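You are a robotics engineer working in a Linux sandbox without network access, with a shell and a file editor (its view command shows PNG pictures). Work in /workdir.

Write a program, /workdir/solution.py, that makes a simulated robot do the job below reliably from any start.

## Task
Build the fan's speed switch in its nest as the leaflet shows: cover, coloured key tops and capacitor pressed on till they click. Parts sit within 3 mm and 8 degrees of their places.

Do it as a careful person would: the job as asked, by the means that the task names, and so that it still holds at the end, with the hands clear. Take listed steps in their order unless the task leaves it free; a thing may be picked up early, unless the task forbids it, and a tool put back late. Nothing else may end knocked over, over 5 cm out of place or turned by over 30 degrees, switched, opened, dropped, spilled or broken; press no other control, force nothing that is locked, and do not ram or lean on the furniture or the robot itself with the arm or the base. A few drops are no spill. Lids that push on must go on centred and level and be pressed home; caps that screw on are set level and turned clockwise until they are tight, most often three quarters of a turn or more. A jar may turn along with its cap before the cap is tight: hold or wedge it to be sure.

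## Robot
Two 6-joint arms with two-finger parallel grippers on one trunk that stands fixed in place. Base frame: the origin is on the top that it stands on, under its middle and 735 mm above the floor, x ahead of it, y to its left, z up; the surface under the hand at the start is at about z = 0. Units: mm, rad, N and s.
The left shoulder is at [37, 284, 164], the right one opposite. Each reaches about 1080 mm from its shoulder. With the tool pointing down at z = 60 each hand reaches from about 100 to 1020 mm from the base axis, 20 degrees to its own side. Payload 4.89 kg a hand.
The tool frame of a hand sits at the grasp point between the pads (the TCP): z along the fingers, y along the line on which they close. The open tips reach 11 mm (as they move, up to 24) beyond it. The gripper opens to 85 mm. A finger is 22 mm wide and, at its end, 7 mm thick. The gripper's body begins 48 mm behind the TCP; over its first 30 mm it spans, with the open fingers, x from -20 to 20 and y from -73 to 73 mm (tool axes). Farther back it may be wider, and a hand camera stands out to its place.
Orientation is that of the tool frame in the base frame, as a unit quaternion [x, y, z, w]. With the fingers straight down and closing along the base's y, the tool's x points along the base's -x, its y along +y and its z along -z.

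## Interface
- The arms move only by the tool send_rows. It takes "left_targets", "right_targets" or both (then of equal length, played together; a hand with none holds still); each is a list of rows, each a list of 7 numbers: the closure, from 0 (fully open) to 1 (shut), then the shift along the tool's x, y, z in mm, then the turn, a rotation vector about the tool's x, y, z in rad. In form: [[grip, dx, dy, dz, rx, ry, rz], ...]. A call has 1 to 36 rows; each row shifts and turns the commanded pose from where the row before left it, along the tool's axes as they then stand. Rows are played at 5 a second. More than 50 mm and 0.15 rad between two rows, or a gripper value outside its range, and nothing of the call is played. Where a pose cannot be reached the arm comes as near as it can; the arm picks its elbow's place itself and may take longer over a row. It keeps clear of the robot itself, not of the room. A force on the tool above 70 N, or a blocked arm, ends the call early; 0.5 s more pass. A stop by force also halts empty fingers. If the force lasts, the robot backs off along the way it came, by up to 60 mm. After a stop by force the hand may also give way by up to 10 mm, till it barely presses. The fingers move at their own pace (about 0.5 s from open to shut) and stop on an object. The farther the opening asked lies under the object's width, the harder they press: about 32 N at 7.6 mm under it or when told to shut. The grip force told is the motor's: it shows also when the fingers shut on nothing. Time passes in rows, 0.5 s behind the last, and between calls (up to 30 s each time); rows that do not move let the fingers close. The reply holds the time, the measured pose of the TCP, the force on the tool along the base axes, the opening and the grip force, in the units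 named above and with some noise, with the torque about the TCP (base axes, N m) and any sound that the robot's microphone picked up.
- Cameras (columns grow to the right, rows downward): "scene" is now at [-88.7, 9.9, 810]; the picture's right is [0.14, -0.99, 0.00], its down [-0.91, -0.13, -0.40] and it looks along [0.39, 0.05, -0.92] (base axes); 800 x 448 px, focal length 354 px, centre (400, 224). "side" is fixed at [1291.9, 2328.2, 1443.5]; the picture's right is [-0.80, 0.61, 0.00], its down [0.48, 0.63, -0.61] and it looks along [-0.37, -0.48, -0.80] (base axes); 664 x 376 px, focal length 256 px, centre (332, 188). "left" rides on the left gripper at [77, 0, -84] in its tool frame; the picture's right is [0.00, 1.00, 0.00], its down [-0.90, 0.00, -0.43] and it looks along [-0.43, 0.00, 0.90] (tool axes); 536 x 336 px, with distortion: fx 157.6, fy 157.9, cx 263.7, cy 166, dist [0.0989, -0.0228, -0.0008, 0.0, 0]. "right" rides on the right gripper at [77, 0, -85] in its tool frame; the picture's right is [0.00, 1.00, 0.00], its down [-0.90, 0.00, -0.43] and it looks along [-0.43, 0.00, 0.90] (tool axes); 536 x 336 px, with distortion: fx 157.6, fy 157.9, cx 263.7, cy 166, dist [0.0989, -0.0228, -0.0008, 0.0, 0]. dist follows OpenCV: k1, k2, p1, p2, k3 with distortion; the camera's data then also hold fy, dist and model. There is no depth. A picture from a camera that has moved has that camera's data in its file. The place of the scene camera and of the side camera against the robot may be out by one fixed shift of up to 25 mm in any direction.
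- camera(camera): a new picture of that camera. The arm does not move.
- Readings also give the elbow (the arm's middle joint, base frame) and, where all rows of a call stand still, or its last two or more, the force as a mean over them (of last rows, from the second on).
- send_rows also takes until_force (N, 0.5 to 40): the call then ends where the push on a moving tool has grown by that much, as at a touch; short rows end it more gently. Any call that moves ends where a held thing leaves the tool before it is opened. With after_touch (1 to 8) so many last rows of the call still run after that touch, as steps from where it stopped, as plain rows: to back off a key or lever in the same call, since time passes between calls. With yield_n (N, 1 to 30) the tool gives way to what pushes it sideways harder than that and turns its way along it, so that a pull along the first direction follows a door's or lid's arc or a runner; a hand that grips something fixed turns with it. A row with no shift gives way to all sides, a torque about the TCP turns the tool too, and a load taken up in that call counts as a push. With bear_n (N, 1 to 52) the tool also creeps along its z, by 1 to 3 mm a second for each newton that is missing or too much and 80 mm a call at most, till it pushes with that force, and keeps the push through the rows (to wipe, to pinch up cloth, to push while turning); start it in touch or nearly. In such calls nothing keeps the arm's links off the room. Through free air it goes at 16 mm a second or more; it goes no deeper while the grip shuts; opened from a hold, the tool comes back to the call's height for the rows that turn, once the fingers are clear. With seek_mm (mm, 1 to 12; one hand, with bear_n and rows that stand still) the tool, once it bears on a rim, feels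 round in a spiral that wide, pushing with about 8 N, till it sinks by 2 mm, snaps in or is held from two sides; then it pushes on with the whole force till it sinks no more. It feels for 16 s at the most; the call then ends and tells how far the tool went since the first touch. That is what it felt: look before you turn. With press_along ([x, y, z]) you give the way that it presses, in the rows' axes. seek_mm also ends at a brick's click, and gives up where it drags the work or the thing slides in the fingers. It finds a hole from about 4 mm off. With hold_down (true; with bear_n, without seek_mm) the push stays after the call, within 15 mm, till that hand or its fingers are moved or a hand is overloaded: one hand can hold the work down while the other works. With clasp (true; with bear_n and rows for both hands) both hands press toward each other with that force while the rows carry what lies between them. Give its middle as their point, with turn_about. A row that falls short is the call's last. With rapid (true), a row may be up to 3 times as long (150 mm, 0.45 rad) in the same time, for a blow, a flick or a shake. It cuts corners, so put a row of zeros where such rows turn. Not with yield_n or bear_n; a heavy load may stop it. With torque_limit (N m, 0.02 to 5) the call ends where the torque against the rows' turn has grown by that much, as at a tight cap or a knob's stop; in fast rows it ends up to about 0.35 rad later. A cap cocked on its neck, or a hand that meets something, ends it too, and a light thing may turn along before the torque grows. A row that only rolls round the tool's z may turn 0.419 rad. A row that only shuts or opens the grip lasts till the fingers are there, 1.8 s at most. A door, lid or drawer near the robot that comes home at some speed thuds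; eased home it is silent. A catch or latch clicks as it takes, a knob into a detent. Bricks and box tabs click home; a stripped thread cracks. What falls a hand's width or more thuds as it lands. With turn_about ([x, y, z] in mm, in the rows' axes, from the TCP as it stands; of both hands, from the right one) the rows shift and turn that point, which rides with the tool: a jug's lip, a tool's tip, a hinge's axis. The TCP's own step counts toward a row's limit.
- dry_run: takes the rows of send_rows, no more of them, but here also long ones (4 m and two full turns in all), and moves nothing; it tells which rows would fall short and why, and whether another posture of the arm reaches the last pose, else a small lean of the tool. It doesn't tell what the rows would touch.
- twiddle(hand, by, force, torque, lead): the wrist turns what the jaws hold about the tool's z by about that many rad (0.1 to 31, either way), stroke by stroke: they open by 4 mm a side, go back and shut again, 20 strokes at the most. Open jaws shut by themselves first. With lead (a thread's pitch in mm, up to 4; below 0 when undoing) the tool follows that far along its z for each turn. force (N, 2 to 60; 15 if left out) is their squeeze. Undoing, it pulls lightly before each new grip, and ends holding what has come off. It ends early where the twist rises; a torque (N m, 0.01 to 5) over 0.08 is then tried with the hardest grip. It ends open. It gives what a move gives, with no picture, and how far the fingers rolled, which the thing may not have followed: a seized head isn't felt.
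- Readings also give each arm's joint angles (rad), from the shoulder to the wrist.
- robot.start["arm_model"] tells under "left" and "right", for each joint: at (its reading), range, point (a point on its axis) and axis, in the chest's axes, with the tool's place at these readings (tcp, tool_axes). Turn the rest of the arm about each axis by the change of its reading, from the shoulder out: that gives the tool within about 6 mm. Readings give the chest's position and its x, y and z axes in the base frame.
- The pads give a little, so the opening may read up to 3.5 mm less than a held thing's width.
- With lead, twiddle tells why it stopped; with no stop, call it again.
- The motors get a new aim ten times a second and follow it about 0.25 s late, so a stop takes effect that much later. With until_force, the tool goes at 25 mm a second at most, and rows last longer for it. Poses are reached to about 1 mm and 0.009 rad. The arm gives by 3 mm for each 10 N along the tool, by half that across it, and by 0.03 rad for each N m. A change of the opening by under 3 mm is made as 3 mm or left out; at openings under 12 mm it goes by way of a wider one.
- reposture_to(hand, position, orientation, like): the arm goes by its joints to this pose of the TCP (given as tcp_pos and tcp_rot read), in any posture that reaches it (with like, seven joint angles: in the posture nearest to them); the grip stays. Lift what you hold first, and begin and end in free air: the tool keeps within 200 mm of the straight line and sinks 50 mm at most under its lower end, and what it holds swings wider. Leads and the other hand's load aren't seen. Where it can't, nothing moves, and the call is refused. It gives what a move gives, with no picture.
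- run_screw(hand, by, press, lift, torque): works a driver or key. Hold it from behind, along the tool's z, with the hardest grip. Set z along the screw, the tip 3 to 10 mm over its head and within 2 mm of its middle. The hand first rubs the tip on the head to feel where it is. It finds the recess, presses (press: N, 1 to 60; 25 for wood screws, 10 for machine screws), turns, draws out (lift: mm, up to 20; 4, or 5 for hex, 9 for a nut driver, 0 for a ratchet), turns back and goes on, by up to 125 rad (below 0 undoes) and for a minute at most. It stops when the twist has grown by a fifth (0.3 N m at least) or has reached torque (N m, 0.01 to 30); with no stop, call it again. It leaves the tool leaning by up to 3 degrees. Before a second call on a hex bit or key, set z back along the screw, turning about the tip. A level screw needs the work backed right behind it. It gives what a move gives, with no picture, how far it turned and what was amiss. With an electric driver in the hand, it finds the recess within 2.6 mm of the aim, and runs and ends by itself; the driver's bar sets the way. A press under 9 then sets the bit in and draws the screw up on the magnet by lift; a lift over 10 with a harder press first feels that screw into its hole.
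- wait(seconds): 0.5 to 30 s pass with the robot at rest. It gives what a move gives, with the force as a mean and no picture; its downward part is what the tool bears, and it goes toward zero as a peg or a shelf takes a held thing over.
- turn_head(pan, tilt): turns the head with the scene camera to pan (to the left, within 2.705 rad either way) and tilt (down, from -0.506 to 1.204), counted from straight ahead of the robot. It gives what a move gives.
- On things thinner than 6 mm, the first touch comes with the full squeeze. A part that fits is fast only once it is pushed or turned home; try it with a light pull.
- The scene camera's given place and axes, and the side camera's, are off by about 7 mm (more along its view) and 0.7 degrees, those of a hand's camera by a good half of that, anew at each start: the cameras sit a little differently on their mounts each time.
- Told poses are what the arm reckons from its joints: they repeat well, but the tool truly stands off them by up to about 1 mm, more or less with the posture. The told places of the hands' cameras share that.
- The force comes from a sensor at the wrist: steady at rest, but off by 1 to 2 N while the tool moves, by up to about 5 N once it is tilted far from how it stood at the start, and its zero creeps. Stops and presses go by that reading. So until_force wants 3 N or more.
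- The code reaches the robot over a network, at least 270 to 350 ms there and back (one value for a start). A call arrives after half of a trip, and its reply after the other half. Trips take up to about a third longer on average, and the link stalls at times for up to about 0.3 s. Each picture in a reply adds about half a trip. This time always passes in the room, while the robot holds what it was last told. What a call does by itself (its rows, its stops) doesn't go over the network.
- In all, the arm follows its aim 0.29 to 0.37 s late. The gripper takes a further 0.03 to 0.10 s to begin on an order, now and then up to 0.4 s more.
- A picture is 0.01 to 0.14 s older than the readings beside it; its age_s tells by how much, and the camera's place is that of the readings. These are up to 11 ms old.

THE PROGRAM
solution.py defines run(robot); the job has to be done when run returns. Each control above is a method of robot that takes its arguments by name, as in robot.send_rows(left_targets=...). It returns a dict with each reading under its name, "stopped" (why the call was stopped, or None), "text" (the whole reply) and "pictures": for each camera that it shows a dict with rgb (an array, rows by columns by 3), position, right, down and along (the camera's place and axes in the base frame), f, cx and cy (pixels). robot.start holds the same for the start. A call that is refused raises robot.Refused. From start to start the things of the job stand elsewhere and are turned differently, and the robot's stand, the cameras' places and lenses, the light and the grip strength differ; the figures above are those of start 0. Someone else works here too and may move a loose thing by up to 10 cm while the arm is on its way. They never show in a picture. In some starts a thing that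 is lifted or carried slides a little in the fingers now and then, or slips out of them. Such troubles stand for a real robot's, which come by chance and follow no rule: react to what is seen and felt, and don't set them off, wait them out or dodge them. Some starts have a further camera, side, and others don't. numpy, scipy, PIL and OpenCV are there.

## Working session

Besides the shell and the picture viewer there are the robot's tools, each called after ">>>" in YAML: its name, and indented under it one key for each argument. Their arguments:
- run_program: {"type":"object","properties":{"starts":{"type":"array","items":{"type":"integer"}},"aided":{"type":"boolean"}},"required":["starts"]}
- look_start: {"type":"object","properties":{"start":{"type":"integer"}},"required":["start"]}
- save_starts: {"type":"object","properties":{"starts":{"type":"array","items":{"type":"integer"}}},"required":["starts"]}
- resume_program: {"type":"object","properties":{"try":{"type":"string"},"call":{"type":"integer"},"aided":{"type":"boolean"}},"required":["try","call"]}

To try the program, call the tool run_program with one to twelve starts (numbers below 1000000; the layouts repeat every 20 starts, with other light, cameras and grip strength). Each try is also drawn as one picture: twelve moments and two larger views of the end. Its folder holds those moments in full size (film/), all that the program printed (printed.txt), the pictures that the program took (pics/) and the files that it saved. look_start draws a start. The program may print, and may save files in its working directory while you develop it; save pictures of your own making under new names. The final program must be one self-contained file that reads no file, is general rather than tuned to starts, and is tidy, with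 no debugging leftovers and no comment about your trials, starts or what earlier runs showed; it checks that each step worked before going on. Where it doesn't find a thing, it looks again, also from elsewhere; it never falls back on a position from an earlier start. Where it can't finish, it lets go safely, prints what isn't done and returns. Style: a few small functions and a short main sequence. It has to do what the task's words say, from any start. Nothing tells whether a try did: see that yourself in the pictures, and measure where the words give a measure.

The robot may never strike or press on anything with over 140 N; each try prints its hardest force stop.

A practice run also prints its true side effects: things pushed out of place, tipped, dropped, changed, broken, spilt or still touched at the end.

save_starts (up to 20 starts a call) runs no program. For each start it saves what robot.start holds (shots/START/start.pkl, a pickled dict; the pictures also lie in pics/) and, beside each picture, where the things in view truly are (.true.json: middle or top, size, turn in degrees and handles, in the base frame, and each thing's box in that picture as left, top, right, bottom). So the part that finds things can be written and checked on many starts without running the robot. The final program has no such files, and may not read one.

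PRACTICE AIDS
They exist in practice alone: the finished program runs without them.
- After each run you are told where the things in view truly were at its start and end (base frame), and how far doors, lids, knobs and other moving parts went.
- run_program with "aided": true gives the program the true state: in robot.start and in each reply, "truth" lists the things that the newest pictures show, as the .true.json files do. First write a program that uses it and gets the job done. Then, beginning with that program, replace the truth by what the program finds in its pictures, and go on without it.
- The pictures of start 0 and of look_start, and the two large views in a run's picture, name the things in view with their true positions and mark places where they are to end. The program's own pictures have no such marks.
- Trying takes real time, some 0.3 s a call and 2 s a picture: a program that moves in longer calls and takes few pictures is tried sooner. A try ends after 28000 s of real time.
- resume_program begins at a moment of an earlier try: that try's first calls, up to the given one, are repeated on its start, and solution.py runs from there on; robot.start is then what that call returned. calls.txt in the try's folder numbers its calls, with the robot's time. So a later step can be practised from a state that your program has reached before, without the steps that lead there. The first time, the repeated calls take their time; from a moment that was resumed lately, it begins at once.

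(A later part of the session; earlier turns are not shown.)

```bash
cd /workdir; cat src/30_view.py src/40_parts.py
```

```text
# ---------------------------------------------------------------- pictures

class View:
    """A hand camera's picture, with the log of its colours and the place it was taken from."""

    def __init__(self, picture, tcp, tip):
        self.picture, self.tcp, self.tip = picture, tcp, tip
        self.told_axes = Rotation.from_matrix(np.array([picture[key] for key in ("right", "down", "along")]).T).as_matrix()
        self.log = np.log(picture["rgb"].astype(np.float32) + 8)
        self.focal = np.array([picture["f"], picture.get("fy", picture["f"])])
        self.centre = np.array([picture["cx"], picture["cy"]])
        self.distortion = np.array(picture.get("dist", [0] * 5), float)

    def told_mount(self):
        return np.r_[(self.picture["position"] - self.tcp) @ self.told_axes, 0, 0, 0]

    def mounted(self, mount):
        self.origin = self.tcp + self.told_axes @ mount[:3]
        self.axes = self.told_axes @ Rotation.from_rotvec(mount[3:], degrees=True).as_matrix()
        return self

    def pixel(self, points):
        seen = (points - self.origin) @ self.axes
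        x, y = (np.clip(seen[..., i] / np.maximum(seen[..., 2], 1), -1.9, 1.9) for i in (0, 1))
        k1, k2, p1, p2, k3 = self.distortion
        r2 = np.minimum(x * x + y * y, 3.6)
        gain = 1 + r2 * (k1 + r2 * (k2 + r2 * k3))
        bent = np.stack([x * gain + 2 * p1 * x * y + p2 * (r2 + 2 * x * x),
                         y * gain + 2 * p2 * x * y + p1 * (r2 + 2 * y * y)], -1)
        return bent * self.focal + self.centre

    def floor(self, pixels, z):
        """Where the pixels' rays meet the level z, as x and y."""
        bent = (pixels - self.centre) / self.focal
        rays = cv2.undistortPoints(bent.reshape(-1, 1, 2), np.eye(3), self.distortion).reshape(bent.shape)
        rays = rays @ self.axes[:, :2].T + self.axes[:, 2]
        return self.origin[:2] + rays[..., :2] * (z - self.origin[2]) / np.minimum(rays[..., 2:], -1e-3)

    def unhidden(self, pixels):
        """Which of the pixels lie in the picture and clear of the shut fingers."""
        u, v = np.moveaxis(pixels, -1, 0)
        height, width = self.log.shape[:2]
        tip_u, tip_v = self.pixel(self.tip)
        return (u > 1) & (u < width - 2) & (v > 1) & (v < tip_v - 13 + np.clip(1.2 * (abs(u - tip_u) - 16), 0, 30))

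    def shows(self, points):
        return self.unhidden(self.pixel(points)).all()

    def sample(self, image, points):
        """The image's values where a two-dimensional array of points shows."""
        return cv2.remap(image, self.pixel(points).astype(np.float32), None, cv2.INTER_CUBIC)


def plane_grid(centre, yaw, size, step):
    """Points of a level rectangle; the first index runs along its x, the second along its y."""
    x, y = (np.arange(-round(side / 2 / step), round(side / 2 / step) + 1) * step for side in size)
    flat = np.stack(np.broadcast_arrays(x[:, None], y[None, :], 0.0), -1)
    return flat @ turn("z", yaw).T + centre


def peak(scores):
    """The place of an array's greatest value, to a fraction of an index."""
    best = np.array(np.unravel_index(scores.argmax(), scores.shape))
    place = best.astype(float)
    for axis, step in enumerate(np.eye(scores.ndim, dtype=int)):
        if 0 < best[axis] < scores.shape[axis] - 1:
            low, top, high = (scores[tuple(best + k * step)] for k in (-1, 0, 1))
            place[axis] += 0.5 * (high - low) / max(2 * top - low - high, 1e-9)
    return place


# ---------------------------------------------------------------- finding the housing

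def spot_housing(view, around):
    """The housing's rough frame in a picture and how well its top view matches."""
    x, y = np.moveaxis(plane_grid(np.zeros(3), 0, (100, 220), 2.0), -1, 0)[:2]
    sketch = np.zeros(x.shape, np.float32)
    sketch[(abs(x) < 38) & (abs(y) < 49) | (abs(x) < 19) & (y > -108) & (y < 68)] = -0.6
    sketch[(abs(x) < 25) & (abs(y) < 56) | (abs(x) < 19) & (y > -95) & (y < 0)] = -1.3
    sketch[(abs(x) < 18) & (abs(y + 82) < 9)] = 0.4
    best = (-1.0, None)
    for yaw in range(-180, 180, 4):
        grid = plane_grid(np.array([*around[:2], 24.0]), yaw, (420, 540), 2.0)
        match = cv2.matchTemplate(view.sample(view.log[..., 1], grid), sketch, cv2.TM_CCOEFF_NORMED)
        if match.max() > best[0]:
            row, column = np.unravel_index(match.argmax(), match.shape)
            best = (match.max(), Frame(grid[row + len(x) // 2, column + x.shape[1] // 2] * [1, 1, 0], yaw))
    return best


def socket_holes(view, site, reach=9.0):
    """The pixels of the socket's two holes, or None where they do not show."""
    step = 0.25
    grid = plane_grid(site.world(SOCKET_HOLES.mean(0)), site.yaw, (40 + 2 * reach, 24 + 2 * reach), step)
    bright = view.sample(np.exp(view.log).mean(2), grid)
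    dents = cv2.morphologyEx(bright, cv2.MORPH_BLACKHAT, cv2.getStructuringElement(cv2.MORPH_ELLIPSE, (33, 33)))
    dents = cv2.GaussianBlur(dents, (0, 0), 1.2 / step) / bright.max()
    ground = cv2.blur(bright, (41, 41)) / bright.max()
    half, slack, edge = round(9 / step), round(1.5 / step), round(11 / step)
    spread = cv2.dilate(dents * ground ** 2, np.ones((2 * slack + 1,) * 2))
    pairs = np.minimum(np.roll(spread, half, 0), np.roll(spread, -half, 0))[edge + half:-edge - half, edge:-edge]
    row, column = np.array(np.unravel_index(cv2.blur(pairs, (slack, slack)).argmax(), pairs.shape)) + [edge + half, edge]
    found = []
    for top in (row - half - 2 * slack, row + half - 2 * slack):
        window = dents[top:top + 4 * slack + 1, column - 2 * slack:column + 2 * slack + 1]
        along, across = peak(window) * step
        found.append(grid[top, column - 2 * slack] + turn("z", site.yaw) @ [along, across, 0])
        if window.max() < 0.04:
            return None
    return view.pixel(np.array(found)) if abs(np.linalg.norm(found[1] - found[0]) - 18) < 1.5 else None


def calibrate(views, site, mount):
    """The camera's true mount and the socket's place, from the holes in several pictures."""
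    seen = [(view, socket_holes(view, site)) for view in views]
    seen = [(view, holes) for view, holes in seen if holes is not None]

    def misfit(guess):
        holes = Frame(guess[6:9], guess[9]).world(SOCKET_HOLES)
        errors = [(view.mounted(guess[:6]).pixel(holes) - pixels).ravel() for view, pixels in seen]
        return np.concatenate(errors + [(guess[:6] - mount) * [0.02, 0.02, 0.02, 0.15, 0.15, 0.15]])

    if len(seen) < 5:
        return None
    fit = least_squares(misfit, np.r_[mount, site.origin, site.yaw], loss="cauchy", f_scale=0.3)
    if np.median(abs(fit.fun)) > 0.4:
        return None
    mount, site = fit.x[:6], Frame(fit.x[6:9], fit.x[9])
    return mount, square_up([view.mounted(mount) for view in views], site)


def square_up(views, site):
    """Turns the frame about the socket until the nest's long edges run along it."""
    yaws = site.yaw + np.arange(-3, 3.01, 0.25)
    sharpness = np.zeros(len(yaws))
    for view in views:
        for index, yaw in enumerate(yaws):
            grid = plane_grid(site.world([0, 0, 20]), yaw, (100, 80), 0.25)
            if view.shows(grid[::100, ::80]):
                profile = view.sample(view.log[..., 1], grid).mean(1)
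                sharpness[index] += np.sum(np.diff(profile) ** 2)
    yaw = yaws[0] + 0.25 * peak(sharpness)[0]
    socket = SOCKET_HOLES.mean(0)
    return Frame(site.world(socket) - turn("z", yaw) @ socket, yaw)


# ---------------------------------------------------------------- the parts

def block(x, y, z):
    return np.array([[a, b, c] for a in x for b in y for c in z], float)


def drum(diameter, z, x=0.0, y=0.0):
    angles = np.radians(np.arange(0, 360, 22.5))
    return np.array([[x + diameter / 2 * np.cos(a), y + diameter / 2 * np.sin(a), c] for a in angles for c in z])


# A kind of part, upright as in the switch and about its middle: its colour against the wood, its convex
# pieces, the marks that stand out from that colour, the tilts in which it can rest and the turn that
# leaves it looking the same.
Kind = namedtuple("Kind", "name tint pieces marks rests period width hold shade", defaults=[(-9, 9)])
GREY, BRASS, CYAN = (-0.17, 0.28), (0.05, -0.35), (-1.4, 0.4)
STANDING = (("x", 0),)
STRIP = [block((-1, 1), (y, y + 35), (-7, 7)) for y in (-52.5, -17.5, 17.5)]
KEY = [drum(19, (-6.5, 6.5))]
KEY_RESTS = STANDING + (("y", 90),)

CONTACT = Kind("contact strip", BRASS, STRIP, [], STANDING + (("y", 90),), 180, 2, 7)
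LATCH = Kind("latch bar", GREY, STRIP, [], STANDING + (("y", 90),), 180, 2, 7)
SPRING = Kind("spring", GREY, [drum(10, (-12, 12))], [], STANDING + (("y", 90),), 0, 10, 16)
PLUNGER = Kind("plunger", GREY, [drum(15.5, (-17, -3)), drum(10, (-3, 10)), drum(6, (10, 17))], [],
               STANDING + (("y", 102),), 0, 10, 17)
COVER = Kind("cover", CYAN,
             [block(x, y, z) for y in ((-56, 0), (0, 56))
              for x, z in (((-25, 25), (10.5, 13.25)), ((-25, -22.5), (-13.25, 13)), ((22.5, 25), (-13.25, 13)))],
             [(block((17.8, 20.8), (-50, 50), (13.25,)), 0.1)] + [(drum(11.8, (13.25,), 0, y), 0.3) for y in (-36, -12, 12, 36)],
             STANDING + (("y", 90), ("y", -90), ("y", 180)), 360, 50, 12.5)
KEYS = [Kind(name + " key top", tint, KEY, [], KEY_RESTS, 0, 19, 3, (0.05, 9) if tint == GREY else (-9, 9)) for name, tint in
        (("red", (0.8, 0.15)), ("white", GREY), ("yellow", (0.03, -0.85)), ("green", (-0.75, -0.2)))]
CAPACITOR = Kind("capacitor", GREY, [block((-18, 18), (-8, 8), (-13, 13))],
                 [(drum(2.5, (-21, -13), x), -1.5) for x in (-9, 9)], (("x", 90), ("y", 90), ("x", 180)), 180, 36, 12, (-9, -0.2))
KINDS = [CONTACT, LATCH, *[SPRING] * 4, *[PLUNGER] * 4, COVER, *KEYS, CAPACITOR]

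# What stands fixed on the board, in the housing's frame.
HOUSING = [block((-38, 38), (-56, 56), (0, 22)), block((-19, 19), (-108, 68), (0, 22)),
           block((-25, 25), (-56, 56), (0, 46)), block((-18, 18), (-91, -73), (0, 27))]
HOLDERS = {CONTACT.name: (15, 190), LATCH.name: (70, 190)}
FIXTURES = ([block((x - 8, x + 8), (y + end - 6, y + end + 6), (0, 23)) for x, y in HOLDERS.values() for end in (-43.5, 43.5)]
            + [drum(7, (0, 22), -85, y) for y in (150, 200, 250, 300)] + [block((22, 58), (311, 329), (0, 23))])
BOARD = block((-160, 160), (-420, 420), (0, BOARD_TOP))
LABEL = block((-160, -130), (-55, 55), (BOARD_TOP,))
LEAFLET = np.vstack([block((172,), (-240, 240), (0, 10)), block((350, 380), (-240, 240), (270,))])


class Thing:
    """A part where it lies: one of its resting tilts, turned by a yaw, with its middle at `centre`."""

    def __init__(self, kind, rest, yaw, xy, ground):
        self.kind, self.rest, self.yaw, self.ground = kind, rest, yaw, ground
        self.axes = turn("z", yaw) @ turn(*rest)
        self.centre = np.array([*xy[:2], ground - (np.vstack(kind.pieces) @ self.axes[2]).min()])
        self.upright = rest[1] == 0
        self.tries = 0

    def placed(self, points):
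        return points @ self.axes.T + self.centre

    def pieces(self):
        return [self.placed(piece) for piece in self.kind.pieces]


def ground_at(site, xy):
    x, y, _ = site.local([*xy[:2], 0])
    return site.origin[2] + (BOARD_TOP if abs(x) < 160 and abs(y) < 420 else 0.0)


# ---------------------------------------------------------------- finding the parts

def paint(view, layers, corner, size, fine=4):
    """Draws convex pieces, each with its shade, as the view would show them in a window."""
    canvas = np.zeros((size[1] * fine, size[0] * fine), np.float32)
    for points, shade in layers:
        outline = ((view.pixel(points) - corner + 0.5) * fine - 0.5) * 16
        cv2.fillConvexPoly(canvas, cv2.convexHull(outline.round().astype(np.int32)), shade, shift=4)
    return cv2.resize(canvas, tuple(size), interpolation=cv2.INTER_AREA)


def cut(image, corner, size):
    """A window of an image, with zeros beyond its border."""
    return cv2.warpAffine(image, np.float32([[1, 0, -corner[0]], [0, 1, -corner[1]]]), tuple(size), flags=cv2.INTER_NEAREST)


class Stains:
    """Where a picture's colours differ from the wood around them, apart from what is already explained."""

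    def __init__(self, view, known):
        self.view = view
        self.size = view.log.shape[1::-1]
        red, green, blue = cv2.split(cv2.GaussianBlur(view.log, (0, 0), 0.6))
        self.near, self.wide = (np.dstack([relief(red - green, window), relief(blue - green, window)]) for window in (61, 161))
        self.light = 2 * relief((green - 4.4) / 2, 61)
        self.pixels = np.stack(np.meshgrid(*map(np.arange, self.size)), -1)
        self.open = view.unhidden(self.pixels).astype(np.float32)
        self.explain(known)

    def explain(self, pieces):
        covered = paint(self.view, [(piece, 1) for piece in pieces], (0, 0), self.size, 1)
        self.open *= 1 - cv2.dilate(covered, np.ones((3, 3)))

    def of(self, tint, black=False):
        """1 where the picture has the tint and 0 on bare wood."""
        change = self.wide if tint == CYAN else self.near
        unit = np.float32(np.divide(tint, np.dot(tint, tint)))
        along, across = change @ unit, abs(change[..., 0] * unit[1] - change[..., 1] * unit[0])
        stain = along - np.clip(across - 0.4 * abs(along) - 0.15, 0, np.maximum(along, 0))
        if black:
            dark = (-self.light - 0.45) / 0.6
            stain = np.minimum(np.where(dark > 0.3, np.maximum(stain, dark), stain), 0.8)
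        return np.clip(stain, -1.2, 1.2) * self.open


def relief(image, window):
    """How far an image of values near zero stands above its median in a window."""
    levels = np.clip(image * 100 + 128.5, 0, 255).astype(np.uint8)
    return image - (cv2.medianBlur(levels, window) - np.float32(128)) / 100


def sketch(view, thing):
    """A thing as a view would show it among the stains, and the corner and size of its window."""
    facing = (view.origin - thing.centre) @ thing.axes[:, 2] > 0
    drawing = [(piece, 1) for piece in thing.pieces()]
    marks = [(thing.placed(mark), shade) for mark, shade in thing.kind.marks]
    drawing = drawing + marks if facing else marks + drawing
    outline = view.pixel(np.vstack([points for points, _ in drawing]))
    corner = np.floor(outline.min(0)).astype(int) - 4
    size = np.ceil(outline.max(0)).astype(int) + 5 - corner
    return cv2.GaussianBlur(paint(view, drawing, corner, size), (0, 0), 0.8), corner, size


def match(layers, thing, reach):
    """The shift that lays a thing best on the stains, and the score there."""
    grid = plane_grid(thing.centre, 0, (2 * reach, 2 * reach), reach / 10)
    overlap, area = np.zeros((2, *grid.shape[:2]))
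    for stains, image in layers:
        shape, corner, size = sketch(stains.view, thing)
        shifts = stains.view.pixel(grid) - stains.view.pixel(thing.centre)
        margin = int(abs(shifts).max()) + 3
        for total, source, pattern in ((overlap, image, shape), (area, stains.open + 0.1, shape ** 2)):
            sums = cv2.matchTemplate(cut(source, corner - margin, size + 2 * margin), pattern, cv2.TM_CCORR)
            total += cv2.remap(sums, (shifts + margin).astype(np.float32), None, cv2.INTER_CUBIC)
    scores = overlap / np.sqrt(abs(area) + 1)
    return (peak(scores) - 10) * reach / 10, scores.max()


def likeness(layers, thing):
    """How well a thing accounts for the stains in and around its outline: 1 at best."""
    sums = []
    for stains, image in layers:
        shape, corner, size = sketch(stains.view, thing)
        around = cv2.dilate(np.float32(abs(shape) > 0.3), cv2.getStructuringElement(cv2.MORPH_ELLIPSE, (9, 9)))
        seen, shape = cut(image, corner, size) * around, shape * (0.3 + 0.7 * cut(stains.open, corner, size))
        sums.append([np.sum(seen * shape), np.linalg.norm(seen) * np.linalg.norm(shape), np.sum(shape ** 2),
                     np.sum(cut(stains.light, corner, size) * shape ** 2)])
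    overlap, most, area, light = np.sum(sums, 0) + 1e-6
    thing.depth, thing.light = overlap / area, light / area  #DEV
    darkest, lightest = thing.kind.shade
    doubt = max(0, 0.35 - overlap / area) * 3 + max(0, darkest - light / area, light / area - lightest) * 0.4
    return overlap / most - doubt - (0 if thing.rest == thing.kind.rests[0] else 0.025)


def fit(layers, kind, rest, xy, site):
    """The best pose near xy for a kind of part in one of its rests."""
    radius = np.linalg.norm(np.vstack(kind.pieces), axis=1).max()
    period = kind.period if rest[1] == 0 else 360
    step = np.degrees(7 / radius)
    yaws = np.linspace(0, period, int(period / step) + 1, endpoint=False)
    for reach in (8 + 0.4 * radius, 5, 2, 1):
        results = [match(layers, Thing(kind, rest, yaw, xy, ground_at(site, xy)), reach) for yaw in yaws]
        scores = np.array([score for _, score in results])
        xy, yaw = xy + results[scores.argmax()][0], np.interp(peak(scores)[0], range(len(yaws)), yaws)
        step /= 3
        yaws = yaw + step * np.arange(-2, 3) if period else yaws
    thing = Thing(kind, rest, yaw, xy, ground_at(site, xy))
    thing.likeness = likeness(layers, thing)
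    return thing


def strongest_stain(all_stains, tint, wanted):
    """The most marked unexplained spot of a tint: its strength, its picture and its pixel."""
    spots = []
    for stains in all_stains:
        strength = cv2.GaussianBlur(stains.of(tint), (0, 0), 1.8) * wanted[stains] * stains.open
        spots.append((strength.max(), stains, np.unravel_index(strength.argmax(), strength.shape)))
    return max(spots, key=lambda spot: spot[0])


def find_things(views, site, known, kinds, centre, radius):
    """The loose parts of the given kinds that the views show within a radius."""
    known = [site.world(piece) for piece in known + [LABEL]] + [drum(165, (0, 120), 60, y) for y in (-420, 420)]
    all_stains = [Stains(view, known) for view in views]
    floor = {stains: stains.view.floor(stains.pixels, 18.0) for stains in all_stains}
    wanted = {stains: (np.linalg.norm(xy - centre[:2], axis=-1) < radius) & (abs(xy[..., 1]) < 500) & (xy[..., 0] > 70)
              & (site.local(np.dstack([xy, xy[..., 0]]))[..., 0] < 168) for stains, xy in floor.items()}
    things = []
    for tint in sorted({kind.tint for kind in kinds}, key=lambda tint: -np.hypot(*tint)):
        for _ in range(12 + 2 * sum(kind.tint == tint for kind in kinds)):
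            if tint != GREY and any(thing.kind.tint == tint for thing in things):
                break
            strength, stains, spot = strongest_stain(all_stains, tint, wanted)
            if strength < (0.28 if tint in (GREY, BRASS) else 0.45):
                break
            labels = cv2.connectedComponents((stains.of(tint) > 0.4 * strength).astype(np.uint8))[1]
            blob = (labels == labels[spot]) & (labels > 0) | (np.hypot(*np.moveaxis(stains.pixels - spot[::-1], -1, 0)) < 3)
            xy = np.median(floor[stains][blob], axis=0)
            showing = [other for other in all_stains if other.view.shows(np.array([*xy, 18.0]))] or [stains]
            fits = []
            for kind in {kind.name: kind for kind in kinds if kind.tint == tint}.values():
                layers = [(other, other.of(tint, kind is CAPACITOR)) for other in showing]
                fits += [fit(layers, kind, rest, xy, site) for rest in kind.rests]
            thing = max(fits, key=lambda thing: thing.likeness)
            if thing.likeness > 0.72:
                things.append(thing)
                for other in all_stains:
                    other.explain(thing.pieces())
            log("    seed", xy, "n", len(layers), [(t.kind.name[:6], t.rest[1], round(float(t.likeness), 2)) for t in sorted(fits, key=lambda t: -t.likeness)[:3]], thing.centre, round(thing.yaw), "d %.2f L %.2f" % (thing.depth, thing.light), level=2)  #DEV
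            if stains.open[spot]:
                wanted[stains] &= ~blob
    return things
```

```bash
cd /workdir; cat src/50_bench.py src/60_grasp.py
```

```text
# ---------------------------------------------------------------- the bench

def solid(points):
    """The faces of the room that a convex piece takes up, down to the table."""
    return ConvexHull(np.vstack([points, points * [1, 1, 0] - 5 * UP])).equations


def hand_points(opening):
    """Points on the hand's outside, in the tool's axes from between the fingertips."""
    finger = [[x, opening / 2 + y * (7 + min(6, -1.2 * z)), z]
              for x in np.linspace(-11, 11, 7) for y in (0, 0.33, 0.67, 1) for z in (0, -2.5, -5, -9, -14, -20, -27, -35)]
    knuckle = [[x, opening / 2 + y, z] for x in (-18, -6, 6, 18) for y in (5, 15, 25, 35) for z in (-45, -58)]
    body = [[x, y, -70] for x in (-21, 0, 21) for y in np.linspace(0, 73, 8)]
    half = np.array(finger + knuckle + body)
    camera = block(np.linspace(50, 100, 5), np.linspace(-26, 26, 5), (-95, -130))
    return np.vstack([half, half * [1, -1, 1], drum(90, (-105, -135, -170, -210)), camera])


def clearance(points, solids):
    return min((points @ faces[:, :3].T + faces[:, 3]).max(1).min() for faces in solids)


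class Bench:
    """The two arms, the housing and what is known of the loose parts."""

    def __init__(self, robot):
        self.arms = [Arm(robot, "left"), Arm(robot, "right")]
        self.active = None
        self.site = None
        self.built = list(HOUSING)      # the switch so far, in the housing's frame
        self.wanted = list(KINDS)
        self.things = []

    def pieces(self, but=None):
        fixed = [self.site.world(piece) for piece in self.built + FIXTURES]
        return fixed + [piece for thing in self.things if thing is not but for piece in thing.pieces()]

    def room_for_hand(self, near, but=None):
        """A function that tells by how much the hand, at a pose and an opening, clears things near a place."""
        pieces = [piece for piece in self.pieces(but) if np.linalg.norm(piece - near, axis=1).min() < 240]
        solids = [solid(piece) for piece in pieces + [self.site.world(LEAFLET)]]
        board = [solid(self.site.world(BOARD))]

        def room(pose, opening):
            points = pose.tip + hand_points(opening) @ tool_axes(pose).T
            return min(clearance(points, solids), 99 if clearance(points, board) > 0.8 else 0)
        return room

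    def way(self, arm, pose, hang=0.0):
        """The poses that lead an arm, with a load that hangs so far below its tips, over everything to a pose."""
        top = max([50.0] + [piece[:, 2].max() for piece in (self.pieces() if self.site else [])])
        z = top + hang + 12 + 11 * np.sin(np.radians(max(abs(pose.pitch), abs(arm.pose.pitch))))
        return at_height(arm.pose, max(z, arm.pose.tip[2])), at_height(pose, max(z, pose.tip[2])), pose

    def use(self, arm):
        """Gets the other arm out of the way."""
        if self.active not in (arm, None):
            self.park(self.active)
        self.active = arm

    def park(self, arm):
        arm.move(*self.way(arm, Pose(np.array([400.0, 400.0 * arm.side, 250.0]), 0, 0)))

    def view_from(self, arm, pose):
        """A picture from a pose, or none if the arm cannot get there."""
        self.use(arm)
        way = self.way(arm, pose)
        if not arm.can_reach(*way):
            log("  no view", arm.name, pose)  #DEV
            return []
        if arm.opening > 0:
            arm.move(way[0])
            arm.opening = 0
        arm.move(*way)
        return [arm.look()]

    def update(self, views, centre, radius):
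        """Replaces what is known of the parts within a radius by what the views show."""
        def inside(thing):
            return np.linalg.norm(thing.centre[:2] - centre[:2]) < radius
        found = find_things(views, self.active.site, self.built, self.wanted, centre, radius + 25)
        self.things = [thing for thing in self.things if not inside(thing)] + list(filter(inside, found))

    def survey(self, shift=0.0):
        views = []
        for arm in sorted(self.arms, key=lambda arm: arm is not self.active):
            for x, y, pitch in ((400, 110, 8), (215, 110, 15), (225, 300, 22), (290, 400, 15), (400, 330, 8)):
                views += self.view_from(arm, camera_at([x + shift, (y - 2 * shift) * arm.side, 235 + shift], 0, pitch))
        self.update(views, self.site.origin, 900)

    def arms_for(self, place):
        """The arms, the one that serves a place better first."""
        return sorted(self.arms, key=lambda arm: -arm.side * place[1] - 60 * (arm is self.active))

    def inspect(self, place):
        """Takes a close look at a place from two sides."""
        arm = self.arms_for(place)[0]
        distance, yaw = np.linalg.norm((place - arm.base)[:2]), azimuth(place - arm.base)
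        pitch = np.interp(distance, (170, 290), (25, 0))
        views = []
        for back, aside in ((5, 45), (45, -45)):
            spot = arm.base + turn("z", yaw) @ [max(distance - back, 150), aside, 175 + pitch]
            views += self.view_from(arm, camera_at(spot, yaw, pitch))
        if views:
            self.update(views, place, 75)

    def locate(self, kind):
        """A part of this kind, as a close look has just shown it."""
        for shift in (0, 25, 50, None):
            for _ in range(4):
                known = [thing for thing in self.things if thing.kind is kind]
                if not known:
                    break
                place = min(known, key=lambda thing: thing.tries * 1000 + np.linalg.norm(thing.centre - self.site.origin)).centre
                self.inspect(place)
                near = [thing for thing in self.things if thing.kind is kind and np.linalg.norm(thing.centre - place) < 30]
                if near:
                    return min(near, key=lambda thing: np.linalg.norm(thing.centre - place))
            if shift is None:
                raise Failed(f"the {kind.name} is nowhere to be seen")
            self.survey(shift)

    def free_spots(self, radius, but):
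        """Places on the board near the housing with so much room round them, the best first."""
        solids = [solid(piece) for piece in self.pieces(but)]
        spots = self.site.world([[x, y, BOARD_TOP] for x in range(-115, 130, 15) for y in range(-300, 301, 20)])
        rooms = np.min([(spots @ faces[:, :3].T + faces[:, 3])[:, abs(faces[:, 2]) < 0.5].max(1) for faces in solids], 0)
        rooms = np.minimum(rooms, 165 - abs(self.site.local(spots)[:, 0]))
        costs = 5 * np.maximum(radius - rooms, 0) + 0.3 * np.linalg.norm(spots - self.site.origin, axis=1)
        costs += np.maximum(300 - np.min([np.linalg.norm(spots - arm.base, axis=1) for arm in self.arms], 0), 0)
        costs += 100 * (clearance_each(spots, self.site.world(LABEL)) < 25)
        return spots[np.argsort(costs)]


def clearance_each(points, piece):
    faces = solid(piece)
    return (points @ faces[:, :3].T + faces[:, 3]).max(1)


def camera_at(place, yaw, pitch):
    """The pose that brings the hand's camera to a place."""
    pose = Pose(np.array(place, float), yaw, pitch)
    return pose._replace(tip=pose.tip - tool_axes(pose) @ [77, 0, -85 - TIP])


def find_housing(bench, arm):
    """Finds the housing with an arm's camera, and from it how that camera sits on the hand."""
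    for x, y in ((300, 0), (260, 120), (340, -120), (400, 200 * arm.side)):
        views = bench.view_from(arm, camera_at([x, y, 300], 0, 8))
        score, site = spot_housing(views[0], np.array([x + 40, y])) if views else (0, None)
        if score < 0.7:
            continue
        for yaw, pitch, ahead, aside, z in ((0, 0, 40, 0, 190), (0, 0, 50, 70, 85), (0, 25, 30, -50, 55), (0, -25, 0, 0, 55),
                                            (-90, 0, 70, 30, 70), (-90, 0, -5, 0, 60), (45, 0, 50, 0, 130),
                                            (90, 0, 0, 0, 50), (90, 0, 82, 0, 62), (90, 0, 120, 0, 130)):
            tip = site.world([0, -82, z]) + turn("z", site.yaw + yaw) @ [ahead, aside, 0]
            views += bench.view_from(arm, Pose(tip, site.yaw + yaw, pitch))
        result = calibrate(views, site, arm.mount)
        if result:
            arm.mount, arm.site = result
            log(arm.name, "site", arm.site.origin, round(arm.site.yaw, 2), "mount", arm.mount - views[0].told_mount())  #DEV
            return arm.site
    raise Failed("the housing is nowhere to be seen")


# ---------------------------------------------------------------- picking up and putting down

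# A way to hold a thing; `tilt` is the change of pitch that then stands it upright.
Grasp = namedtuple("Grasp", "arm pose opening width tilt")


def span(thing, yaw):
    """The thing's width between jaws that close across a yaw."""
    return np.ptp(np.vstack(thing.pieces()) @ heading(yaw + 90))


def corner_at(point, yaw, pitch):
    """The pose whose pads have their lowest corner at a point."""
    pose = Pose(point, yaw, pitch)
    return pose._replace(tip=point + 11 * tool_axes(pose)[:, 0])


def fitting_grasps(thing):
    """Straight from above on a standing part, each as its cost, pose, width and tilt."""
    kind = thing.kind
    if thing.upright:
        tip = np.array([*thing.centre[:2], thing.ground + kind.hold])
        for yaw in (thing.yaw + 90, thing.yaw - 90) if kind.period else range(-180, 180, 15):
            yield (20 * (yaw < thing.yaw) if kind.period else abs(abs(yaw) - 90) / 10), Pose(tip, yaw, 0), kind.width, 0


def righting_grasps(thing):
    """Aslant on a lying part, with its foot sticking out ahead of the pads."""
    up = thing.axes[:, 2]
    if abs(up[2]) < 0.5:
        for way in (1, -1) if thing.kind is SPRING else (1,):
            yaw = azimuth(way * up)
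            foot = (np.vstack(thing.pieces()) @ heading(yaw)).min()
            tilt = min(thing.rest[1], 97)
            for pitch in (tilt - 30, tilt - 38):
                back = foot + 3 + 22 * np.cos(np.radians(pitch)) - thing.centre @ heading(yaw)
                corner = np.array([*thing.centre[:2], thing.ground + 1.5]) + back * heading(yaw)
                yield tilt - 30 - pitch, corner_at(corner, yaw, pitch), span(thing, yaw), -tilt


def shifting_grasps(thing):
    """Any hold that will do to carry a part elsewhere."""
    yaws = thing.yaw + np.arange(0, 360, 15)
    narrowest = min(span(thing, yaw) for yaw in yaws)
    middle = thing.centre[2] - thing.ground
    for yaw in yaws:
        for pitch in (0, 15, 30, 45, 60):
            slope = np.tan(np.radians(pitch))
            for lift, along in ((1.5, 0), (1.5, -5), (1.5, 5), (max(middle - 6, 1.5), 0), (max(middle - 2, 1.5), -5), (max(middle - 6, 1.5), 5)):
                rise = min(middle + 3 * (lift > 1.5), lift + 8) - lift
                back = (min(rise / max(slope, 1e-3), 22 * np.cos(np.radians(pitch))) - rise * slope) / 2 + along
                corner = np.array([*thing.centre[:2], thing.ground + lift]) + back * heading(yaw)
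                cost = pitch / 5 + abs(along) + lift / 3 + span(thing, yaw) - narrowest
                yield cost, corner_at(corner, yaw, pitch), span(thing, yaw), 0


def choose(bench, thing, options):
    """The best of the grasps that leaves the hand room and is in an arm's reach, if any."""
    room, choices = bench.room_for_hand(thing.centre, thing), []
    for cost, pose, width, tilt in options:
        for spare in (14, 8):
            opening = span(thing, pose.yaw) + spare
            free = room(pose, opening) if opening < 80 else 0
            if free > 2.5:
                choices.append((cost + 14 - spare + 2 * max(8 - free, 0), pose, opening, width, tilt))
    choices.sort(key=lambda choice: choice[0])
    for arm in bench.arms_for(thing.centre)[:1]:
        likely = [(arm.facing(pose), *rest) for _, pose, *rest in choices if arm.may_reach(pose)]
        for grasp in (Grasp(arm, *choice) for choice in likely[:40]):
            bench.use(arm)
            if arm.can_reach(*bench.way(arm, grasp.pose)):
                return grasp
    return None


def reach_down(bench, grasp):
    """Brings the open jaws round a part; False if they meet something."""
    arm = grasp.arm
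    lift, over, pose = bench.way(arm, grasp.pose)
    arm.move(lift)
    arm.opening = grasp.opening
    return arm.move(over, at_height(pose, pose.tip[2] + 36)) and arm.move(pose, stride=6, until_force=6)


def let_go(arm, spare=7):
    """Opens the jaws a little and draws them straight up."""
    arm.jaws(arm.gap + spare)
    arm.shift(20 * UP, stride=8)


def take(bench, thing, grasp, slack=2.5):
    """Grips a part; False, with the jaws clear again, if it is not as wide as it looked."""
    arm = grasp.arm
    if reach_down(bench, grasp):
        arm.jaws(0)
        log("  gripped", arm.name, grasp.pose, "gap", arm.gap, "want", round(grasp.width, 1), "F", arm.force)  #DEV
        if arm.gap > 1 and abs(arm.gap - grasp.width) < slack:
            bench.things.remove(thing)
            return True
    arm.jaws(max(grasp.opening, arm.gap + 5))
    arm.shift(30 * UP, stride=8)
    return False


def centre_across(bench, thing, grasp):
    """Squeezes a round part a quarter turn from the grasp, which sets it on the middle of the pads."""
    arm, room = grasp.arm, bench.room_for_hand(thing.centre, thing)
    for yaw in sorted((grasp.pose.yaw - 90, grasp.pose.yaw + 90), key=lambda yaw: abs(yaw - arm.pose.yaw)):
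        cross = grasp._replace(pose=grasp.pose._replace(yaw=yaw))
        if room(cross.pose, cross.opening) > 2.5 and arm.can_reach(*bench.way(arm, cross.pose)):
            if reach_down(bench, cross):
                arm.jaws(0)
                arm.jaws(cross.opening)
            return True
    return False


def set_aside(bench, thing, grasp):
    """Puts the held part down on a free place of the board, stood up if the grasp allows."""
    arm = grasp.arm
    held = (np.vstack(thing.pieces()) - grasp.pose.tip) @ tool_axes(grasp.pose)
    middle = (thing.centre - grasp.pose.tip) @ tool_axes(grasp.pose)
    pitch = grasp.pose.pitch + grasp.tilt
    for spot in bench.free_spots(np.linalg.norm(held - middle, axis=1).max() + 40, thing)[:12]:
        room, outward = bench.room_for_hand(spot, thing), azimuth(spot - arm.base)
        handy = outward + (0 if thing.upright or grasp.tilt else grasp.pose.yaw - azimuth(thing.axes[:, 2]))
        if thing.kind is COVER:
            handy = bench.site.yaw + grasp.pose.yaw - thing.yaw
        for yaw in handy + np.array([0, 30, -30, 60, -60, 90, -90, 120, -120]):
            axes = tool_axes(Pose(spot, yaw, pitch))
            hang = -(held @ axes[2]).min()
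            pose = arm.facing(Pose(spot - (axes @ middle) * [1, 1, 0] + hang * UP, yaw, pitch))
            way = bench.way(arm, at_height(pose, pose.tip[2] + 12), hang)
            if room(pose, grasp.opening) > 5 and arm.can_reach(*way, pose):
                arm.move(*way)
                arm.lower(pose.tip[2] - 3, arm.feel(), 1.5)
                log("  set aside", pose, "at", arm.tip - pose.tip, "gap", arm.gap)  #DEV
                arm.move(arm.pose._replace(tip=arm.tip))
                let_go(arm, 10)
                bench.things.append(Thing(thing.kind, thing.rest, thing.yaw, spot, spot[2]))
                return
    raise Failed(f"there is no room to put the {thing.kind.name} down")
```

```bash
cd /workdir; cat src/70_fit.py src/99_dev.py build.sh
```

```text
# ---------------------------------------------------------------- fitting the parts

# Where a part's middle ends in the housing's frame, how far above that it first meets an edge, and the
# push that it may need to click.
Seat = namedtuple("Seat", "kind centre rise push")
PEGS = (36, 12, -12, -36)
STEPS = ([Seat(CONTACT, (-14.3, 0, 24), 29, 0), Seat(LATCH, (14.3, 0, 24), 29, 0)]
         + [Seat(SPRING, (0, y, 29), 13, 0) for y in PEGS]
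         + [Seat(PLUNGER, (0, y, 48), 10, 0) for y in PEGS]
         + [Seat(COVER, (0, 0, 35.25), 24, 40)]
         + [Seat(key, (0, y, 64.5), 7, 16) for key, y in zip(KEYS, PEGS)]
         + [Seat(CAPACITOR, (0, -82, 40), 8, 40)])


def hops(reach, pitch=0.9):
    """Sideways offsets to try, the nearest first; the hold is less sure along y than along x."""
    grid = [np.array([x, y, 0]) * pitch for x in range(-4, 5) for y in range(-6, 7)]
    return sorted((hop for hop in grid if np.hypot(1.3 * hop[0], hop[1]) <= reach), key=lambda hop: np.hypot(1.3 * hop[0], hop[1]))


def feel_in(arm, goal, rise, slack):
    """Lowers the held part to its goal, hopping round each edge that it meets; False if it finds no way."""
    level, middle, offsets = goal.tip[2] + rise + 2.5, goal.tip, hops(2.8)
    arm.settle(at_height(goal, level))
    idle = arm.feel()
    while offsets and arm.gap > 1:
        aim = goal._replace(tip=middle + offsets.pop(0))
        arm.move(at_height(arm.pose, level + 1))
        arm.settle(at_height(aim, level))
        arm.lower(goal.tip[2] + 0.5, idle)
        log("    probe", aim.tip[:2] - goal.tip[:2], "left", arm.tip - goal.tip, "F", arm.force - [0, 0, idle], level=1)  #DEV
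        if arm.tip[2] - goal.tip[2] < slack:
            return arm.gap > 1
        if arm.tip[2] < level - 6:
            middle, offsets = aim.tip, hops(2.0)[1:]
        level = arm.tip[2] + 2.5
    return False


def press(arm, idle, push):
    """Pushes down, a little more at a time, till something clicks or the push is reached."""
    arm.heard = ""
    for _ in range(int(push / 2.5) + 6):
        arm.lower(arm.pose.tip[2] - 1.5, idle, push)
        log("    press", arm.tip, arm.force - [0, 0, idle], arm.heard, level=1)  #DEV
        if "snap" in arm.heard or arm.force[2] - idle > push:
            break
    arm.move(arm.pose._replace(tip=arm.pose.tip + UP * max(arm.force[2] - idle - 2, 0) / 2.6))
    return "snap" in arm.heard


def seen_in_hand(bench, arm, thing, grasp):
    """How far along the pads the held part sits from where it was thought to be."""
    view = arm.look()
    stains = Stains(view, [])
    carried = Thing(thing.kind, thing.rest, thing.yaw + arm.pose.yaw - grasp.pose.yaw, arm.tip, arm.tip[2] - thing.kind.hold)
    for reach in (10, 2):
        carried.centre[:2] += match([(stains, stains.of(thing.kind.tint))], carried, reach)[0]
    offset = (carried.centre - arm.tip) @ tool_axes(arm.pose)
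    log("  in hand", offset, "likeness", likeness([(stains, stains.of(thing.kind.tint))], carried))  #DEV
    return offset[0]


def put_in(bench, seat, thing, grasp):
    """Carries the held part to its seat and fits it there; False if it is still in the hand or lost."""
    arm, kind, site = grasp.arm, seat.kind, grasp.arm.site
    yaw = site.yaw + 90
    if kind.period and thing.upright:
        yaw = site.yaw + 90 * np.sign(wrap(grasp.pose.yaw - thing.yaw))
    elif grasp.tilt:
        yaw = site.yaw - 90
    goal = Pose(site.world(seat.centre), yaw, grasp.pose.pitch + grasp.tilt)
    inside = (thing.centre - grasp.pose.tip) @ tool_axes(grasp.pose)
    if thing.upright:
        inside[:2] = 0
    hang = np.vstack(kind.pieces + [mark for mark, _ in kind.marks])[:, 2].min() + tool_axes(goal)[2] @ inside
    if kind.period and thing.upright:
        spot = bench.free_spots(45, thing)[0] if kind.tint != CYAN else goal.tip
        arm.move(*bench.way(arm, goal._replace(tip=spot + 77 * heading(yaw) * (kind.tint != CYAN)), -hang)[:2])
        inside[0] = seen_in_hand(bench, arm, thing, grasp)
    goal = goal._replace(tip=goal.tip - tool_axes(goal) @ inside)
    arm.move(*bench.way(arm, at_height(goal, goal.tip[2] + seat.rise + 6), -hang))
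    idle = arm.feel()
    if not feel_in(arm, goal, seat.rise, 3.5):
        return False
    clicked = seat.push and press(arm, idle, seat.push / 2 + 4)
    log("  seated", arm.tip - goal.tip, "click", clicked)  #DEV
    let_go(arm, 6)
    if seat.push and not clicked:
        return press_home(bench, arm, seat)
    return True


def press_home(bench, arm, seat):
    """Presses a part that sits loosely in its seat with the fingertips till it clicks."""
    top = np.vstack(seat.kind.pieces)[:, 2].max()
    pose = Pose(arm.site.world(seat.centre) + (top + 8) * UP, arm.site.yaw + 90, 0)
    lift, over, pose = bench.way(arm, pose, 25)
    arm.move(lift)
    arm.opening = 22 if seat.kind is COVER else 0
    arm.move(over, pose)
    idle = arm.feel()
    arm.lower(pose.tip[2] - 10, idle)
    clicked = press(arm, idle, seat.push)
    log("  pressed", arm.tip - pose.tip + 8 * UP, clicked)  #DEV
    arm.shift(20 * UP)
    return clicked


def install(bench, seat):
    """Fetches a part for a seat, by way of a free place if it lies awkwardly, and fits it."""
    kind = seat.kind
    for _ in range(8):
        thing = bench.locate(kind)
        log(kind.name, thing.rest, thing.centre, round(thing.yaw, 1), "l %.2f" % thing.likeness, truth(thing))  #DEV
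        x, y = HOLDERS.get(kind.name, (1e3, 1e3))
        if thing.upright and np.linalg.norm((bench.site.local(thing.centre)[:2] - (x, y)) * (4, 1)) < 20:
            thing.centre[:2], thing.yaw = bench.active.site.world([x, y, 0])[:2], bench.active.site.yaw
        grasp = choose(bench, thing, righting_grasps(thing) if kind is CAPACITOR else fitting_grasps(thing))
        if grasp:
            if not kind.period:
                centre_across(bench, thing, grasp)
            if not take(bench, thing, grasp):
                continue
            if put_in(bench, seat, thing, grasp):
                bench.built += [piece + seat.centre for piece in kind.pieces]
                bench.wanted.remove(kind)
                return
            if grasp.arm.gap > 1:
                set_aside(bench, thing, grasp._replace(tilt=0) if kind is CAPACITOR else grasp)
            continue
        grasp = (kind is not CAPACITOR and choose(bench, thing, righting_grasps(thing))) or choose(bench, thing, shifting_grasps(thing))
        if not grasp:
            raise Failed(f"the {kind.name} is out of reach")
        if take(bench, thing, grasp, 99):
            set_aside(bench, thing, grasp)
    raise Failed(f"the {kind.name} does not go in")


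def run(robot):
    bench = Bench(robot)
    left = list(STEPS)
    try:
        for arm in bench.arms:
            arm.move(at_height(arm.pose, max(arm.pose.tip[2], 310)))
            bench.park(arm)
        for arm in bench.arms[::-1]:
            bench.site = find_housing(bench, arm)
        bench.survey()
        log("survey", [(t.kind.name[:6], t.rest[1], *t.centre[:2].round().astype(int).tolist()) for t in bench.things])  #DEV
        while left:
            install(bench, left[0])
            left.pop(0)
    except Failed as trouble:
        print(f"Stopped, as {trouble}. Not fitted:", ", ".join(seat.kind.name for seat in left))
    finale(bench)  #DEV
    for arm in bench.arms:
        bench.park(arm)


import pickle, time, os
np.set_printoptions(suppress=True, precision=1, linewidth=200)
DEV = dict(n=0, calls=0, truth={}, t=0)
_log = open('log.txt', 'w') if not os.path.exists('src') else None
def log(*a, level=0):
    if _log: print('[%d]' % DEV['calls'], *a, file=_log, flush=True)
    elif level <= int(os.environ.get('LV', 0)): print(*a)
def keep(arm, view):
    DEV['n'] += 1
    pickle.dump((arm.name, view.picture, view.tcp, view.tip, arm.mount, arm.site and (arm.site.origin, arm.site.yaw), arm.pose and tuple(arm.pose), DEV['truth']), open('v%03d.pkl' % DEV['n'], 'wb'))
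    log('    view', DEV['n'], level=2)
def note(arm, reply):
    extra = [l for l in reply['text'].split('\n') if not l.startswith(('t:', 'left_', 'right_', 'chest', 'head'))]
    if extra or reply['stopped']: log('    >>', reply['stopped'], [e[:170] for e in extra], 'gap', arm.gap, 'tip', arm.tip)
def truth(thing):
    T = [t for t in (DEV['truth'] or []) if thing.kind.name in t['name']]
    if not T: return ''
    t = min(T, key=lambda t: np.linalg.norm(thing.centre - t['centre']))
    return 'ERR %s tilt %s' % (thing.centre - t['centre'], t['tilt'])
def finale(bench):
    arm = bench.active
    if bench.site:
        bench.view_from(arm, Pose(bench.site.world([-45, -20, 90]), 0, -15))
    for t in DEV['truth'] or []:
        log('  END', t['name'], bench.site.local(t['centre']), t['yaw'], t['tilt'])
class Spy:
    def __init__(s, robot): s.r = robot; s.start = robot.start; s.Refused = robot.Refused
    def __getattr__(s, k):
        def f(**kw):
            DEV['calls'] += 1
            r = getattr(s.r, k)(**kw)
            if k == 'camera': DEV['truth'] = r.get('truth')
            return r
        return f
_run = run
def run(robot):
    t = time.time()
    _run(Spy(robot)); print('real %.0f s' % (time.time() - t))
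#!/bin/sh
# ./build.sh [final]
cd /workdir
if [ "$1" = final ]; then cat src/[1-8]*.py | grep -v '#DEV$' > solution.py; else cat src/[1-9]*.py > solution.py; fi
python3 -c "import solution" && wc -l solution.py
```

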